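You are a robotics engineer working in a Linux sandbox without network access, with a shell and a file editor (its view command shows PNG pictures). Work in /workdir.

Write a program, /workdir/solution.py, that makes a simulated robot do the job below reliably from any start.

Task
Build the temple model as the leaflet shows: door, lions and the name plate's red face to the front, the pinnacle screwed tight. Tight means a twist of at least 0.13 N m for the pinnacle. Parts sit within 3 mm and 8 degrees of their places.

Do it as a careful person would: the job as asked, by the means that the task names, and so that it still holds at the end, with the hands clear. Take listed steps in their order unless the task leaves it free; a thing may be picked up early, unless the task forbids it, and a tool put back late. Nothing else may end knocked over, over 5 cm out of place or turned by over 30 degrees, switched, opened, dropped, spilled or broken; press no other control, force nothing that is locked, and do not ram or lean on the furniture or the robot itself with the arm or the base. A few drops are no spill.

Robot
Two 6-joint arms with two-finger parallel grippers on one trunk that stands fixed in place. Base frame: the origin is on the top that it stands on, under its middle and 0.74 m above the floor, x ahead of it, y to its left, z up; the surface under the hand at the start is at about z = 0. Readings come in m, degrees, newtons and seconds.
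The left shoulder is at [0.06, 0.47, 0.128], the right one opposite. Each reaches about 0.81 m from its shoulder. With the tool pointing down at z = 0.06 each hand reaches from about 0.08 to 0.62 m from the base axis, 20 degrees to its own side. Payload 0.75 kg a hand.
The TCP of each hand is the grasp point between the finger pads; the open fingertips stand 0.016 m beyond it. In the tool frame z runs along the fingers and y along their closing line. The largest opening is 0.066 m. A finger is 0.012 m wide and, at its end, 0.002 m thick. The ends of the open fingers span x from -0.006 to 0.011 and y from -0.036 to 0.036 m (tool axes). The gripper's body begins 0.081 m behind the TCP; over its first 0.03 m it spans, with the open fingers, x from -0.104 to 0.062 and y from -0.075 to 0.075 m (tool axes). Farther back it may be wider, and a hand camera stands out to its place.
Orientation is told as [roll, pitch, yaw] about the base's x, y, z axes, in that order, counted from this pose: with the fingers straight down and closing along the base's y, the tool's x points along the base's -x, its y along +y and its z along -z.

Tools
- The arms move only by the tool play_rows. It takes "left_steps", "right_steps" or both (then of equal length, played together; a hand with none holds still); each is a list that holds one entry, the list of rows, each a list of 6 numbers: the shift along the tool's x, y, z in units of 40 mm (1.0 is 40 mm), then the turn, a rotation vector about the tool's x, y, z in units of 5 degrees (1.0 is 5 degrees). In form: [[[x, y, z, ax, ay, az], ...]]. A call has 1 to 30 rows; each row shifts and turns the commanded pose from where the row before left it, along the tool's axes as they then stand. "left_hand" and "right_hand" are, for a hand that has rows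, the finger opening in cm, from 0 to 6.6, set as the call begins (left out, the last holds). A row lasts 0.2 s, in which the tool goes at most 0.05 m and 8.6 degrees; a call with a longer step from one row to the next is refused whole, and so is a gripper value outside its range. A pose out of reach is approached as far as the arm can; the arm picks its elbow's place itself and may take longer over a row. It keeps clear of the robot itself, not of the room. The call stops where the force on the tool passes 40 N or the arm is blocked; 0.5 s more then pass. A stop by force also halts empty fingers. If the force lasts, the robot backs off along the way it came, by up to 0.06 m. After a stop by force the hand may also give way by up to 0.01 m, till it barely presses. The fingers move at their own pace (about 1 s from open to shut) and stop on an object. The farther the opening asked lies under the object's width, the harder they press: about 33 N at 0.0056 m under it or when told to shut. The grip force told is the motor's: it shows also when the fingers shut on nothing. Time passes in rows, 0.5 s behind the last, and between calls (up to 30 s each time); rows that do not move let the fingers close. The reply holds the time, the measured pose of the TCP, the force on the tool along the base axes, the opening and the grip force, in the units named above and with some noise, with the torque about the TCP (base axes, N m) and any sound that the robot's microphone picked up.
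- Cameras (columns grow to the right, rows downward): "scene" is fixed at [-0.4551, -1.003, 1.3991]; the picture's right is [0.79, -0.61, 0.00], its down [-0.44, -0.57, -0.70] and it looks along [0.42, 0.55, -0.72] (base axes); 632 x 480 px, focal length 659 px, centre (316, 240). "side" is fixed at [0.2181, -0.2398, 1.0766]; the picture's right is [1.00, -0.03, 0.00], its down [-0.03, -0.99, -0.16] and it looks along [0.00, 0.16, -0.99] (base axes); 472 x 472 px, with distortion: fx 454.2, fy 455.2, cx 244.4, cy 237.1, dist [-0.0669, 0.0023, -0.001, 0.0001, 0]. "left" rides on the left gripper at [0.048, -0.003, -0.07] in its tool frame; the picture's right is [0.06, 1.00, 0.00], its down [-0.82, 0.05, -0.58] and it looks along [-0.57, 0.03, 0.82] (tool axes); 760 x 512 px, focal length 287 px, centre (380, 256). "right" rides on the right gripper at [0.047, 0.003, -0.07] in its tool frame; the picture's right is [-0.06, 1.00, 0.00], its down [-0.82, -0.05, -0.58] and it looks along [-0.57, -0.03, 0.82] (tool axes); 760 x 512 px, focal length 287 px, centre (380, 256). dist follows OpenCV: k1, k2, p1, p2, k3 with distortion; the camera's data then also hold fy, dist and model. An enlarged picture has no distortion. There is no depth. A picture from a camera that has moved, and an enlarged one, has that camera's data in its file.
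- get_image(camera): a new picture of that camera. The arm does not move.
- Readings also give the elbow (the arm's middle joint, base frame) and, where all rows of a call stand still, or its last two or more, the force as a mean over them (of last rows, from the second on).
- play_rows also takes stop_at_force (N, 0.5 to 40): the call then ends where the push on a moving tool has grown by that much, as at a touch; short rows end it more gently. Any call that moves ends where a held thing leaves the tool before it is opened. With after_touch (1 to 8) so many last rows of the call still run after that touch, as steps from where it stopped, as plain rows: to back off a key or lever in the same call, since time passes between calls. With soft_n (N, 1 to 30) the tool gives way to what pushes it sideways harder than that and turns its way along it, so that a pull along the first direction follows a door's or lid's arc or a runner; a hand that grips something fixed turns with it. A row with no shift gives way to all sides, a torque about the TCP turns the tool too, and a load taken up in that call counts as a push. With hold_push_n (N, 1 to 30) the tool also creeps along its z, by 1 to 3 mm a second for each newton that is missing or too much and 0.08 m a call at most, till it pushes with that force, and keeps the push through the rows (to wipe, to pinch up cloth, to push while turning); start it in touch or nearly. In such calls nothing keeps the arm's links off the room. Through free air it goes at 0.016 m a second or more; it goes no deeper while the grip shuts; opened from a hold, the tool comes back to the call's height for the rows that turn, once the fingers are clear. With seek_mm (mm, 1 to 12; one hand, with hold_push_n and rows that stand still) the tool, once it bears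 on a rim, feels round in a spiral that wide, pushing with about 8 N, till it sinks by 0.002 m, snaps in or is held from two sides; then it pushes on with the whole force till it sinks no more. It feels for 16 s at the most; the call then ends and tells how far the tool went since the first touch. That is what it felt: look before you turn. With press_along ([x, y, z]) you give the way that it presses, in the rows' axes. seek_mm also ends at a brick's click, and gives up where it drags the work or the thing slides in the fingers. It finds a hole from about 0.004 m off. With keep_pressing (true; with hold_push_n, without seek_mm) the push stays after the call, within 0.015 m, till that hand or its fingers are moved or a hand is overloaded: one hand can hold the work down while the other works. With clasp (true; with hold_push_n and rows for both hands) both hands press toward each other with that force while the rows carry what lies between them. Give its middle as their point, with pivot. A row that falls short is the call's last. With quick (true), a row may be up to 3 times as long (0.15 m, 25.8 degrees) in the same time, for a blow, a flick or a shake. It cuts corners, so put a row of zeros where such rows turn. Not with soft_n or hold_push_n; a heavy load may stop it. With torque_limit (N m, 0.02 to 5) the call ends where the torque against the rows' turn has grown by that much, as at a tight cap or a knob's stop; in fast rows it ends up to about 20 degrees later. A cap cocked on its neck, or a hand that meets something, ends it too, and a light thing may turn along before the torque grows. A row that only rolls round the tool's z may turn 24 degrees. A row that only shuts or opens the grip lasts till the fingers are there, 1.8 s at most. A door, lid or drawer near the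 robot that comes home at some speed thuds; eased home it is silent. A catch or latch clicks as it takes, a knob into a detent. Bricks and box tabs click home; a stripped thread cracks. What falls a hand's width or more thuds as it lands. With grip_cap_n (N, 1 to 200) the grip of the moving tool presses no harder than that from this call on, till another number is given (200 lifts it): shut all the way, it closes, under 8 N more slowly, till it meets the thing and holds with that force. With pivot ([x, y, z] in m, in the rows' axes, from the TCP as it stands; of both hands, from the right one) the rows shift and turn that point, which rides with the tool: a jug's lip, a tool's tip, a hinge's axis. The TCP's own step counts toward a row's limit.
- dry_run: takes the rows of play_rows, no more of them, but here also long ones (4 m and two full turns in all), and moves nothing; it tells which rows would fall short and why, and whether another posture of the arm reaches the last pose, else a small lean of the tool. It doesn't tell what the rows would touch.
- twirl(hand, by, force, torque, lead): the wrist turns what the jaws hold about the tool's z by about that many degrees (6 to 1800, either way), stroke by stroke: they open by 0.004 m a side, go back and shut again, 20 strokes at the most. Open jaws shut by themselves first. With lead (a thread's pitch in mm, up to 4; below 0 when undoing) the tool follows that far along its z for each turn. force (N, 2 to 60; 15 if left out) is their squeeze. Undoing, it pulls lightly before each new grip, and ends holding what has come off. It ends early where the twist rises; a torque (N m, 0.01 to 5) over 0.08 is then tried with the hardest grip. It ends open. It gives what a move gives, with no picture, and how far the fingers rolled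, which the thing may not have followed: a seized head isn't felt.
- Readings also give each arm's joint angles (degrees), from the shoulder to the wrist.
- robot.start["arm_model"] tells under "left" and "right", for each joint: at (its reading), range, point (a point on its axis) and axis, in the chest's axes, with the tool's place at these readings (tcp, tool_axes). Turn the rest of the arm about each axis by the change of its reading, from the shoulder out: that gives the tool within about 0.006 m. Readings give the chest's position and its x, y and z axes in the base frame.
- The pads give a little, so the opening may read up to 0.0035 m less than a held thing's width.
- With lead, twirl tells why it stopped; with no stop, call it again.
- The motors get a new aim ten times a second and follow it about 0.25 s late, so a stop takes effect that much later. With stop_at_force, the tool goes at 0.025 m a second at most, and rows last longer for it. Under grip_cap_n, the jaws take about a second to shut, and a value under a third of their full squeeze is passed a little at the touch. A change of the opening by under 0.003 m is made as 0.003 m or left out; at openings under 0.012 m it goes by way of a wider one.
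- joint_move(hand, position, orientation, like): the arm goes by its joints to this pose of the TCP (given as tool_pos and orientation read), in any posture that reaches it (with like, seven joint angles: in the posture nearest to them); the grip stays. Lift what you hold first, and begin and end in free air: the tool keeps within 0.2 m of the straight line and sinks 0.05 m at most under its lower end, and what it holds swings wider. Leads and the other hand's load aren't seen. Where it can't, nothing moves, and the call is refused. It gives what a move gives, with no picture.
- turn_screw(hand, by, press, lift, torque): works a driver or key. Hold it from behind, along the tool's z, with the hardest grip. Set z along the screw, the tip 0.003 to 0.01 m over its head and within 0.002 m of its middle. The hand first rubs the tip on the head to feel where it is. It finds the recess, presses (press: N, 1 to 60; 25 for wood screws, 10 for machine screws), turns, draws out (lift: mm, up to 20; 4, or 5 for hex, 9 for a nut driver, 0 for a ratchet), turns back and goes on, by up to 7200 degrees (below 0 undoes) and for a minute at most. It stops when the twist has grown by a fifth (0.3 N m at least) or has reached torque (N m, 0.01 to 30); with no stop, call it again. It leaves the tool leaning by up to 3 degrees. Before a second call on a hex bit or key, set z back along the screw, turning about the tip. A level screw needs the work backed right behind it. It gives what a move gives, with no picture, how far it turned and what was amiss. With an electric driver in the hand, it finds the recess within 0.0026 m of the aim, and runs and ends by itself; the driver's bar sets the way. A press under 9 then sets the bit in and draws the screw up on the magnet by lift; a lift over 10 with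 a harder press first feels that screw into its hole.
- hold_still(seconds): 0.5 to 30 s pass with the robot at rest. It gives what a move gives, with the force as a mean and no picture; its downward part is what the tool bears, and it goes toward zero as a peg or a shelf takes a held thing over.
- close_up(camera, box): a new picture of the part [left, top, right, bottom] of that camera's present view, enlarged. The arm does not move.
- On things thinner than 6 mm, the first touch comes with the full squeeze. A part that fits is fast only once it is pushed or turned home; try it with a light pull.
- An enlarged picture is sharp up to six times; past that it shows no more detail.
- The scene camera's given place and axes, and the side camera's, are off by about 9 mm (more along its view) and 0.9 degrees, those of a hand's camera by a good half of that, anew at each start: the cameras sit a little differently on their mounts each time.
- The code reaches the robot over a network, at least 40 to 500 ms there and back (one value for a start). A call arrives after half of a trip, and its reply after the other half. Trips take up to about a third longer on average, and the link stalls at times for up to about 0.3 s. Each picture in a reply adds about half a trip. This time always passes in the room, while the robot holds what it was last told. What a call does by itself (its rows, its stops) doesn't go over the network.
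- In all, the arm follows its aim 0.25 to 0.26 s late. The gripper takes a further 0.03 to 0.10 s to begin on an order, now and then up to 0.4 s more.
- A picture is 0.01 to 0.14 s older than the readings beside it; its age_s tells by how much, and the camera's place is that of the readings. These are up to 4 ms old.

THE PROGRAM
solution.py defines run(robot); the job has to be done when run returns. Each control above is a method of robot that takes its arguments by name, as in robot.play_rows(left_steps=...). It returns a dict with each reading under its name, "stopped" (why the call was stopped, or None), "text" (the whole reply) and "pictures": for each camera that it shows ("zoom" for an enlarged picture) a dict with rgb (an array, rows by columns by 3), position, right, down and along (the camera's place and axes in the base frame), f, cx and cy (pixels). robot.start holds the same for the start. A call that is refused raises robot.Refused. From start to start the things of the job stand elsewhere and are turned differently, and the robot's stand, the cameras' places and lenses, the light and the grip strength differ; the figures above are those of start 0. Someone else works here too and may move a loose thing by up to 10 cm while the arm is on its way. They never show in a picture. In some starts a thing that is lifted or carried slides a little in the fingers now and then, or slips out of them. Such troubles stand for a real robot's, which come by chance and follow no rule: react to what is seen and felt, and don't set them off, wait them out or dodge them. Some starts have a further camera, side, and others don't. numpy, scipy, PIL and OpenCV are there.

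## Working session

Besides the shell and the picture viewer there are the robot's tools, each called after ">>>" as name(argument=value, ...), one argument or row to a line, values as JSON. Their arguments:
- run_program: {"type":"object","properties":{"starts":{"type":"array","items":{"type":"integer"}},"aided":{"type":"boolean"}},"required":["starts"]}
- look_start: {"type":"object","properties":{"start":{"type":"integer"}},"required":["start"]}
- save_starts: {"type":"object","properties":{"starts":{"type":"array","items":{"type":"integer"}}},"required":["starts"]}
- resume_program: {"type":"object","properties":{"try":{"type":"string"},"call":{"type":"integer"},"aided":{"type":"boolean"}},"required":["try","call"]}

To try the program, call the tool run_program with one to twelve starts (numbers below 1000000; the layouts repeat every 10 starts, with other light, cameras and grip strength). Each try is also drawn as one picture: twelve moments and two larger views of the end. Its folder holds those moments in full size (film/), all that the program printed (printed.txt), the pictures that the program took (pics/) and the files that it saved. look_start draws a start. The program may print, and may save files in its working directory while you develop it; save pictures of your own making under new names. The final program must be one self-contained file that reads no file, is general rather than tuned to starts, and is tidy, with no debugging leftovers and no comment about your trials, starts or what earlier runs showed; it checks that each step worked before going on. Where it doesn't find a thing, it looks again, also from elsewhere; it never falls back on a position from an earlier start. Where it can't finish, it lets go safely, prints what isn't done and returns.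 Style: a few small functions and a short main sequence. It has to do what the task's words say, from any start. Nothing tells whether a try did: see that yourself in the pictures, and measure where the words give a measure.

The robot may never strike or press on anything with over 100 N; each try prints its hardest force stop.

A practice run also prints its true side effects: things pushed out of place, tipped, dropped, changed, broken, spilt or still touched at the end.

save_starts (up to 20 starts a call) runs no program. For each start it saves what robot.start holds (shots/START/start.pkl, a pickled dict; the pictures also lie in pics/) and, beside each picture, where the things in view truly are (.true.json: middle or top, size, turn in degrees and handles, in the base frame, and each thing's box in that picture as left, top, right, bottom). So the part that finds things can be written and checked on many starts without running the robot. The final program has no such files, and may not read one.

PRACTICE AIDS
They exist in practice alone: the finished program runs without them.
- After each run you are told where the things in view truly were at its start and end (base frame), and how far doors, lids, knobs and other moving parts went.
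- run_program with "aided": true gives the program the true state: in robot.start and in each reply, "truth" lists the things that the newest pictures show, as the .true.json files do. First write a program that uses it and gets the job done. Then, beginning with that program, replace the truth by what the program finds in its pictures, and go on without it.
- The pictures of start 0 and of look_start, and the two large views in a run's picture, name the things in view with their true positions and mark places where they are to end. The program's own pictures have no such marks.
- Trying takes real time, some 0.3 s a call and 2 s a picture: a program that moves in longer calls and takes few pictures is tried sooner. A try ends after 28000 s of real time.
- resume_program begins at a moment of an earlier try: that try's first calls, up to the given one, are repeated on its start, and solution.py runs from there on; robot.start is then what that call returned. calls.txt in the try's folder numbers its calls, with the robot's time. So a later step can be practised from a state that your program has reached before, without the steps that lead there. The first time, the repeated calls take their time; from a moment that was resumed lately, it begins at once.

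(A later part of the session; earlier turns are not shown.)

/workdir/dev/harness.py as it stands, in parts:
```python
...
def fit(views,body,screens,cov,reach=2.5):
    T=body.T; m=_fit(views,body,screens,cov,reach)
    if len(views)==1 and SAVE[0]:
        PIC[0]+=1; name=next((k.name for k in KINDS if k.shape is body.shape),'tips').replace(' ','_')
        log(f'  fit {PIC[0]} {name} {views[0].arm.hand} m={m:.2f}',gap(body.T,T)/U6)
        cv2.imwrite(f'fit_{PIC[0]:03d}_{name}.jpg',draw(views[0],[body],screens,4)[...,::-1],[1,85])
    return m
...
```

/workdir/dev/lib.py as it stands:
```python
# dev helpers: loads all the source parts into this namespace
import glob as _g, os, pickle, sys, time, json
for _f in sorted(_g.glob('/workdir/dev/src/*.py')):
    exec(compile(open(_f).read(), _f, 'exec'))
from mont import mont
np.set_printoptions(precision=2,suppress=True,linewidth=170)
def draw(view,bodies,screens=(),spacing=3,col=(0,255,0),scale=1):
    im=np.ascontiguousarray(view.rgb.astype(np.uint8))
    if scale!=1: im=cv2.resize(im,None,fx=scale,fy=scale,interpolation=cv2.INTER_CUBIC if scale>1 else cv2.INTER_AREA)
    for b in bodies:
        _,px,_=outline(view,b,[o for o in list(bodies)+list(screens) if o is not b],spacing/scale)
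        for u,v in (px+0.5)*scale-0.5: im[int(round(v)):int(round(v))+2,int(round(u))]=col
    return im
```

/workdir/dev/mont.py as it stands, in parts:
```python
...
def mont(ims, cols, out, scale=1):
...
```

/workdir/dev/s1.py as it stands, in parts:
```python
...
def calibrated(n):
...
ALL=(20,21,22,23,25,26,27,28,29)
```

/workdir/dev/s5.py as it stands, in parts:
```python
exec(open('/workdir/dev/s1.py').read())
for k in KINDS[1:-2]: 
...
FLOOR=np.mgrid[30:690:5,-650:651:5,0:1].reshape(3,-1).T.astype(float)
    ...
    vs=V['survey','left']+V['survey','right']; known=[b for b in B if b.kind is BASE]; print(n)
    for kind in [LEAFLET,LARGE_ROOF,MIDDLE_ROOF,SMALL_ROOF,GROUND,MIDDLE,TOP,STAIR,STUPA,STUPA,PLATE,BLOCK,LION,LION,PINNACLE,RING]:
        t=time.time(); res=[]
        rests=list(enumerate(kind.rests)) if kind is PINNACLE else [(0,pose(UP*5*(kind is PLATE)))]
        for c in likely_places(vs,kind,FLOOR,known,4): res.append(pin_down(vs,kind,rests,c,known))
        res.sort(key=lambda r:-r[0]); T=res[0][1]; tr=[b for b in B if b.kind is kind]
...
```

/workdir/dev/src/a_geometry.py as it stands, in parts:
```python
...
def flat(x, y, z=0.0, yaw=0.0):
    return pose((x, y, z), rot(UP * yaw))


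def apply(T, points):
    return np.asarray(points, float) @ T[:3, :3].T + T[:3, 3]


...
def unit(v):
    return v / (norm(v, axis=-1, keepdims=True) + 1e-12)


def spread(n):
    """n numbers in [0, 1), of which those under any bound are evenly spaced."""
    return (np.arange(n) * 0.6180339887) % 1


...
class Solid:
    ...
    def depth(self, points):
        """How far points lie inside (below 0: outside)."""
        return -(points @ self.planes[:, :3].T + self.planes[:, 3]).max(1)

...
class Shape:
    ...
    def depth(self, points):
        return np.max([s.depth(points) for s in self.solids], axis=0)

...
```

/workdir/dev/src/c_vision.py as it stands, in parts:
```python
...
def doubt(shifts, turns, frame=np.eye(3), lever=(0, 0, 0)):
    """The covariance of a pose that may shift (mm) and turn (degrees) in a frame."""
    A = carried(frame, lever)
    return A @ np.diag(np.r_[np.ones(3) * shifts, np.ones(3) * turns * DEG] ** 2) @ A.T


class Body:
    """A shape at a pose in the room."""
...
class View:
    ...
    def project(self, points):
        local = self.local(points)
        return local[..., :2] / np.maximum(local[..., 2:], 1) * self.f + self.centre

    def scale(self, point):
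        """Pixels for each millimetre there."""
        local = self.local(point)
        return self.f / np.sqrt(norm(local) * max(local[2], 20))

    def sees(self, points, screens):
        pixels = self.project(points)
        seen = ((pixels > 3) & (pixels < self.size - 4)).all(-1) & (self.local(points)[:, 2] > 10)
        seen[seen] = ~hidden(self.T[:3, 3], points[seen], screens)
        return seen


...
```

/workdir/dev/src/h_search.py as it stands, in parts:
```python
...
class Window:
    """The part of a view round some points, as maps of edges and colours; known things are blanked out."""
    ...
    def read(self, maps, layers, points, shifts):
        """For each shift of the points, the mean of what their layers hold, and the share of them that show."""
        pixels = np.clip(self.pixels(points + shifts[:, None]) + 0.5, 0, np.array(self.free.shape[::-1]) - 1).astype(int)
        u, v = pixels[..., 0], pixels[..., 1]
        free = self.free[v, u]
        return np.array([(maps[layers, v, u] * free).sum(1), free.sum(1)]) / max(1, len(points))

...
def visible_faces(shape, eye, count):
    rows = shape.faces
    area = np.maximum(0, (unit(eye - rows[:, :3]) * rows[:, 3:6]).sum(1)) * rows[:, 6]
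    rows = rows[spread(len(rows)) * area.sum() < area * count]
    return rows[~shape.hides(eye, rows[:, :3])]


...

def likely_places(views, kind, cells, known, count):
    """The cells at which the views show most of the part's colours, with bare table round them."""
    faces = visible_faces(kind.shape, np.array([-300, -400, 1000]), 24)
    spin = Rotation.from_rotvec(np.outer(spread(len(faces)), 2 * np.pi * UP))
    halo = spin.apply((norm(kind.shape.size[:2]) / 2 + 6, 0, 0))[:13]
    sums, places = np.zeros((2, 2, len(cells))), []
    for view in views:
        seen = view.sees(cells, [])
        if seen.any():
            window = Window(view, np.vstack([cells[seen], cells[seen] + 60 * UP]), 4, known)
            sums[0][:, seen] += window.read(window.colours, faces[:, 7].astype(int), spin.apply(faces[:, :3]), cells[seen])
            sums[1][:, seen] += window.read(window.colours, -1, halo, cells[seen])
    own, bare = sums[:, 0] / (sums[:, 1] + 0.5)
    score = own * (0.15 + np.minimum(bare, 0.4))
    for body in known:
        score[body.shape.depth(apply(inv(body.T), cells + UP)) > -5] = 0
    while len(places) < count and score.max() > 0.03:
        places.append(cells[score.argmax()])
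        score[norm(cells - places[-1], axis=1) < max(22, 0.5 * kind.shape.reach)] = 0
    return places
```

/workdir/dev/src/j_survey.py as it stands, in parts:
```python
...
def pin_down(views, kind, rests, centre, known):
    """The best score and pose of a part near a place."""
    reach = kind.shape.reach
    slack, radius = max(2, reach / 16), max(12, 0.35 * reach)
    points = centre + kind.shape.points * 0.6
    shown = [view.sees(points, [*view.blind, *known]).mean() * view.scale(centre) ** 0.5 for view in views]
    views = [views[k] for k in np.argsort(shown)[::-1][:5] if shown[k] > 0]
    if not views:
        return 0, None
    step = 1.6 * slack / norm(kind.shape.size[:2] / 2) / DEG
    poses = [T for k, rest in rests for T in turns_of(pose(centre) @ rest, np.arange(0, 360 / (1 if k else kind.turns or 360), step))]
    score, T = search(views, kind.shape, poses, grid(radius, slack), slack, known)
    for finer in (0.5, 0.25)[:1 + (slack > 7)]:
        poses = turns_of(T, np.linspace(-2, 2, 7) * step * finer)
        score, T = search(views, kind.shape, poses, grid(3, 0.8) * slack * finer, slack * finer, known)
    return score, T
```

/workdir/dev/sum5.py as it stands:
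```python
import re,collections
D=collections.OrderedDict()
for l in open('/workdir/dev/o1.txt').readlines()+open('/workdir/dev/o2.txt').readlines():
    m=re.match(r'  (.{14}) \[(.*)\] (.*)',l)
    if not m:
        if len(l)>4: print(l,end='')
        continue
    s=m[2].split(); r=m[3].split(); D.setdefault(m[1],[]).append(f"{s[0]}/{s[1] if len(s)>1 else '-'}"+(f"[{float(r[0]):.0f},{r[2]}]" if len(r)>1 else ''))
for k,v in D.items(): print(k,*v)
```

View /workdir/dev/m.png

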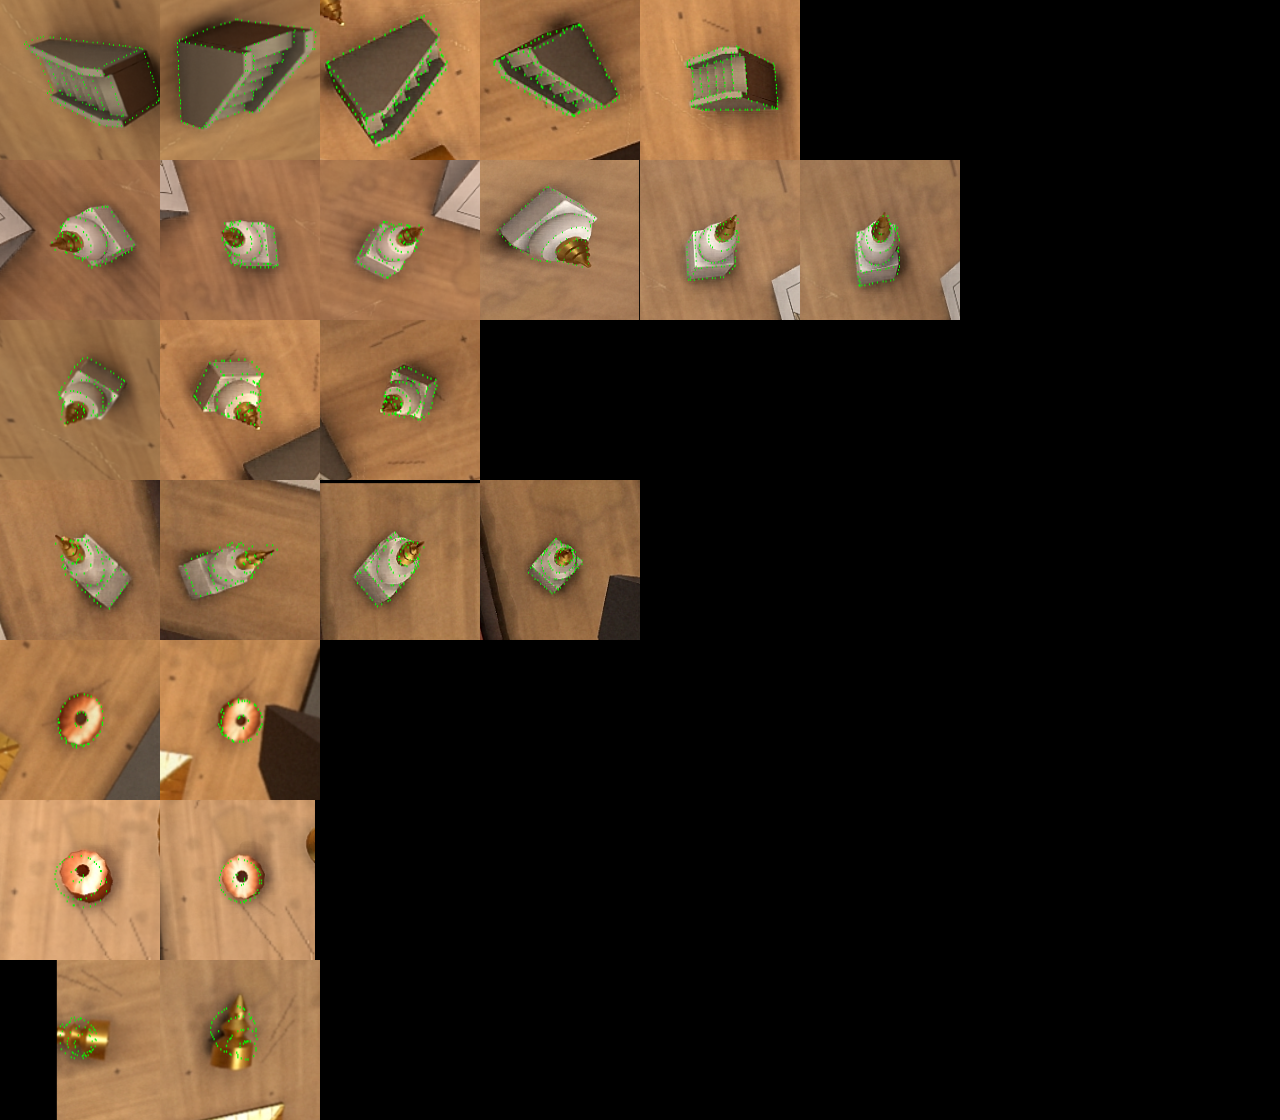

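```bash
cd /workdir; python3 - <<'E'
p='/workdir/dev/src/h_search.py'; s=open(p).read()
s=s[:s.index('def likely_places')]+'''def likely_places(views, kind, cells, known):
    """The cells at which the views show something with the part's colours and with bare table round it, best first."""
    faces = visible_faces(kind.shape, np.array([-300, -400, 1000]), 24)
    spin = Rotation.from_rotvec(np.outer(spread(len(faces)), 2 * np.pi * UP))
    points, halo = spin.apply(faces[:, :3]), spin.apply((norm(kind.shape.size[:2]) / 2 + 6, 0, 0))[:13]
    sums = np.zeros((3, 2, len(cells)))
    for view in views:
        seen = view.sees(cells, [])
        if seen.any():
            window = Window(view, np.vstack([cells[seen], cells[seen] + 60 * UP]), 4, known)
            sums[..., seen] += [window.read(window.colours, layers, where, cells[seen])
                                for layers, where in ((faces[:, 7].astype(int), points), (-1, points), (-1, halo))]
    own, bare, around = sums[:, 0] / (sums[:, 1] + 0.3)
    score = (own + 0.2) * np.maximum(0, around - bare) * around
    for body in known:
        score[body.shape.depth(apply(inv(body.T), cells + UP)) > -5] = 0
    while score.max() > 0.01:
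        place = cells[score.argmax()]
        score[norm(cells - place, axis=1) < max(22, 0.5 * kind.shape.reach)] = 0
        yield place
'''
open(p,'w').write(s)
p='/workdir/dev/src/j_survey.py'; s=open(p).read()
s=s.replace("max(12, 0.35 * reach)","max(16, 0.35 * reach)")
open(p,'w').write(s)
p='/workdir/dev/s5.py'; s=open(p).read()
s=s.replace("for c in likely_places(vs,kind,FLOOR,known,4): res.append(pin_down(vs,kind,rests,c,known))","""for c in itertools.islice(likely_places(vs,kind,FLOOR,known),8) if kind is not PLATE else [known[-1].T[:3,3]]:
            res.append(pin_down(vs,kind,rests,c,known if kind is not PLATE else known[:-1])+(len(res),))
            if len(res)>1 and max(r[0] for r in res)>1: break""").replace("PLATE,BLOCK","BLOCK,PLATE").replace("yaw {((","#{res[0][2]} {((")
open(p,'w').write(s)
E
sed -i 's/{r\[2\]}\]/{r[2]}{r[1] if r[1]!="#0" else ""}]/; s/f"\[{float/f"""[{float/; s/""}\]" if/""}]""" if/' dev/sum5.py
export OMP_NUM_THREADS=1 OPENBLAS_NUM_THREADS=1; time (python3 dev/s5.py 20 21 22 23 > dev/o1.txt 2>&1 &  python3 dev/s5.py 25 26 27 28 29 > dev/o2.txt 2>&1; wait); python3 dev/sum5.py
```

```text
leaflet        1.3/0.5 1.05/0.95[4,180#2] 1.3/0.65 1.02/0.52[89,-0] 1.28/0.93 1.37/0.44[4,-1] 1.13/0.66[5,180#3] 1.25/0.98 1.06/0.55[11,0]
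large roof     1.39/0.8[0,1] 1.2/0.54[1,1] 1.33/0.66[1,0] 1.23/0.52[0,-0] 1.27/0.64[1,1] 1.24/0.59[0,0] 1.3/0.59[2,-0] 1.26/0.76[2,-1] 1.32/0.63[1,-1]
middle roof    1.21/0.55[1,-1] 1.3/0.65[1,0] 1.12/0.61[1,1] 1.2/0.5[1,1] 1.23/0.61[1,0] 1.2/0.59[2,1] 1.22/0.54[1,1] 1.23/0.62[2,1] 1.32/0.57[1,-0]
small roof     1.31/0.81[1,-0] 1.41/0.87[2,1] 1.29/0.34[1,0] 1.32/0.34[1,1] 1.23/0.8[1,-1] 1.27/0.75[0,1] 1.21/1.09[2,1] 1.36/0.64[1,0] 1.21/0.23[1,-1]
ground storey  1.26/0.51[2,-179] 1.24/0.44[0,-1] 1.28/0.45[1,-0] 1.32/0.5[0,89#1] 1.13/0.44[1,-179#1] 1.18/0.51[2,180] 1.25/0.5[1,1] 1.15/0.49[1,0] 1.1/0.4[4,-1]
middle storey  1.33/0.6[2,-0] 1.22/0.68[1,-0] 1.2/0.66[0,-0] 1.3/0.61[1,-0] 1.2/0.56[2,0] 1.23/0.69[1,-1] 1.27/0.59[1,1] 1.15/0.64[3,2] 1.11/0.61[2,0#1]
top storey     1.17/0.34[2,1] 1.28/0.31[1,-1] 1.27/0.32[0,-1] 1.17/0.64[1,1] 1.22/0.33[1,-1] 1.21/0.24[1,-0] 1.2/0.31[0,1] 1.19/0.34[1,1] 1.06/0.29[2,-0]
stair          1.31/0.38[1,-0] 1.38/0.37[0,-1] 1.31/0.39[1,1] 1.15/0.4[1,-0#2] 1.19/0.62[1,0] 1.1/0.49[0,-1] 1.32/0.4[1,-0] 1.14/0.41[1,-0] 1.07/0.44[1,-0]
stupa          1.17/1.11[1,1#1] 1.11/0.42[2,-0] 1.23/1.19[0,-0] 1.19/0.51[2,2] 1.21/1.17[1,-3] 1.17/0.45[1,0] 1.19/1.15[1,0#1] 1.15/0.53[1,-2] 1.13/1.01[0,-2] 1.01/0.49[1,3] 1.19/1.11[1,2#1] 1.11/0.5[1,-0] 1.2/1.16[0,1] 1.16/0.43[0,-1] 1.13/1.07[1,1#1] 1.07/0.47[3,-0] 1.03/1.[1,-2] 1./0.58[3,2]
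slotted block  1.11/0.94[1,0] 1.23/0.99[1,-1] 1.03/0.81[0,2] 0.6/0.54[436,-15#6] 1.06/0.99[2,0#3] 1.14/1.13[1,0] 1.08/0.85[1,-0] 1.03/0.82[1,-0] 0.92/0.79[2,1]
name plate     1.05/-[2,-0] 1.18/-[1,-0] 0.95/-[0,1] 0.55/-[430,-16] 1.1/-[2,1] 0.96/-[2,0] 0.91/-[1,-1] 1.09/-[1,180] 0.96/-[2,-2]
lion           1.07/1.04[1,1#1] 1.04/0.53[1,2] 1.13/1.09[1,2#1] 1.09/0.6[0,2] 1.05/0.98[1,0#1] 0.98/0.49[1,2] 1.01/1.[0,2#1] 1./0.57[0,3] 1.07/1.02[0,2#1] 1.02/0.47[1,2] 1.1/0.96[1,-1] 0.96/0.56[1,0] 1.06/1.[1,-1#1] 1./0.49[0,0] 1.02/1.01[1,1#1] 1.01/0.55[1,1] 0.96/0.88[3,1] 0.88/0.48[3,-0]
pinnacle       1.06/0.43[1,0] 0.93/0.65[1,-0] 0.92/0.54[1,-0] 1.09/0.69[0,0] 1.09/0.55[2,-0] 1.17/0.66[1,0] 1.02/0.63[2,-0] 1.08/0.6[0,0] 0.66/0.53[11,0]
lotus ring     1.2/0.62[1,0] 1.37/0.64[1,0] 1.26/0.59[1,0] 1.19/0.66[1,0] 1.38/0.56[0,0] 1.37/0.56[1,-0] 1.22/0.67[4,-0] 1.35/0.61[0,0] 1.29/0.54[1,-0]
real	2m24.536s
user	4m18.358s
sys	0m2.809s
```

```bash
cd /workdir; cat > dev/s6.py <<'E'
exec(open('/workdir/dev/s1.py').read())
ims=[]
for n in ALL:
    st,arms,V,B=calibrated(n); vs=sum([V[t,h] for t in('survey','base') for h in('left','right')],[])
    for kind,turns,x,w,h in((GROUND,4,-27.1,30,45),(PLATE,2,-1.4,45,33)):
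      b=[b for b in B if b.kind is kind][0]
      for k in range(turns):
        T=b.T@flat(0,0,0,2*np.pi*k/turns); c=apply(T,(x-.3,0,20)); 
        q=[(unit(v.T[:3,3]-c)@-T[:3,0]*v.scale(c)**.5*v.sees(c[None],v.blind+B)[0],i) for i,v in enumerate(vs)]; v=vs[max(q)[1]]
        bb=Body(kind.shape,b.T); fit([v],bb,[],doubt((2,2,.5),(.3,.3,2))); T=bb.T@flat(0,0,0,2*np.pi*k/turns)
        z,y=np.meshgrid(np.linspace(h,0,135),np.linspace(w,-w,180),indexing='ij')
        px=v.project(apply(T,np.stack([x+0*y,y,z],-1))).astype(np.float32); im=cv2.remap(v.rgb,px,None,cv2.INTER_LINEAR)
        cv2.putText(im,f'{unit(v.T[:3,3]-c)@-T[:3,0]:.2f}',(2,12),0,.4,(0,255,255)); ims.append(im)
mont(ims,6,'dev/m.png')
E
python3 dev/s6.py
```

```text
(no output)
```

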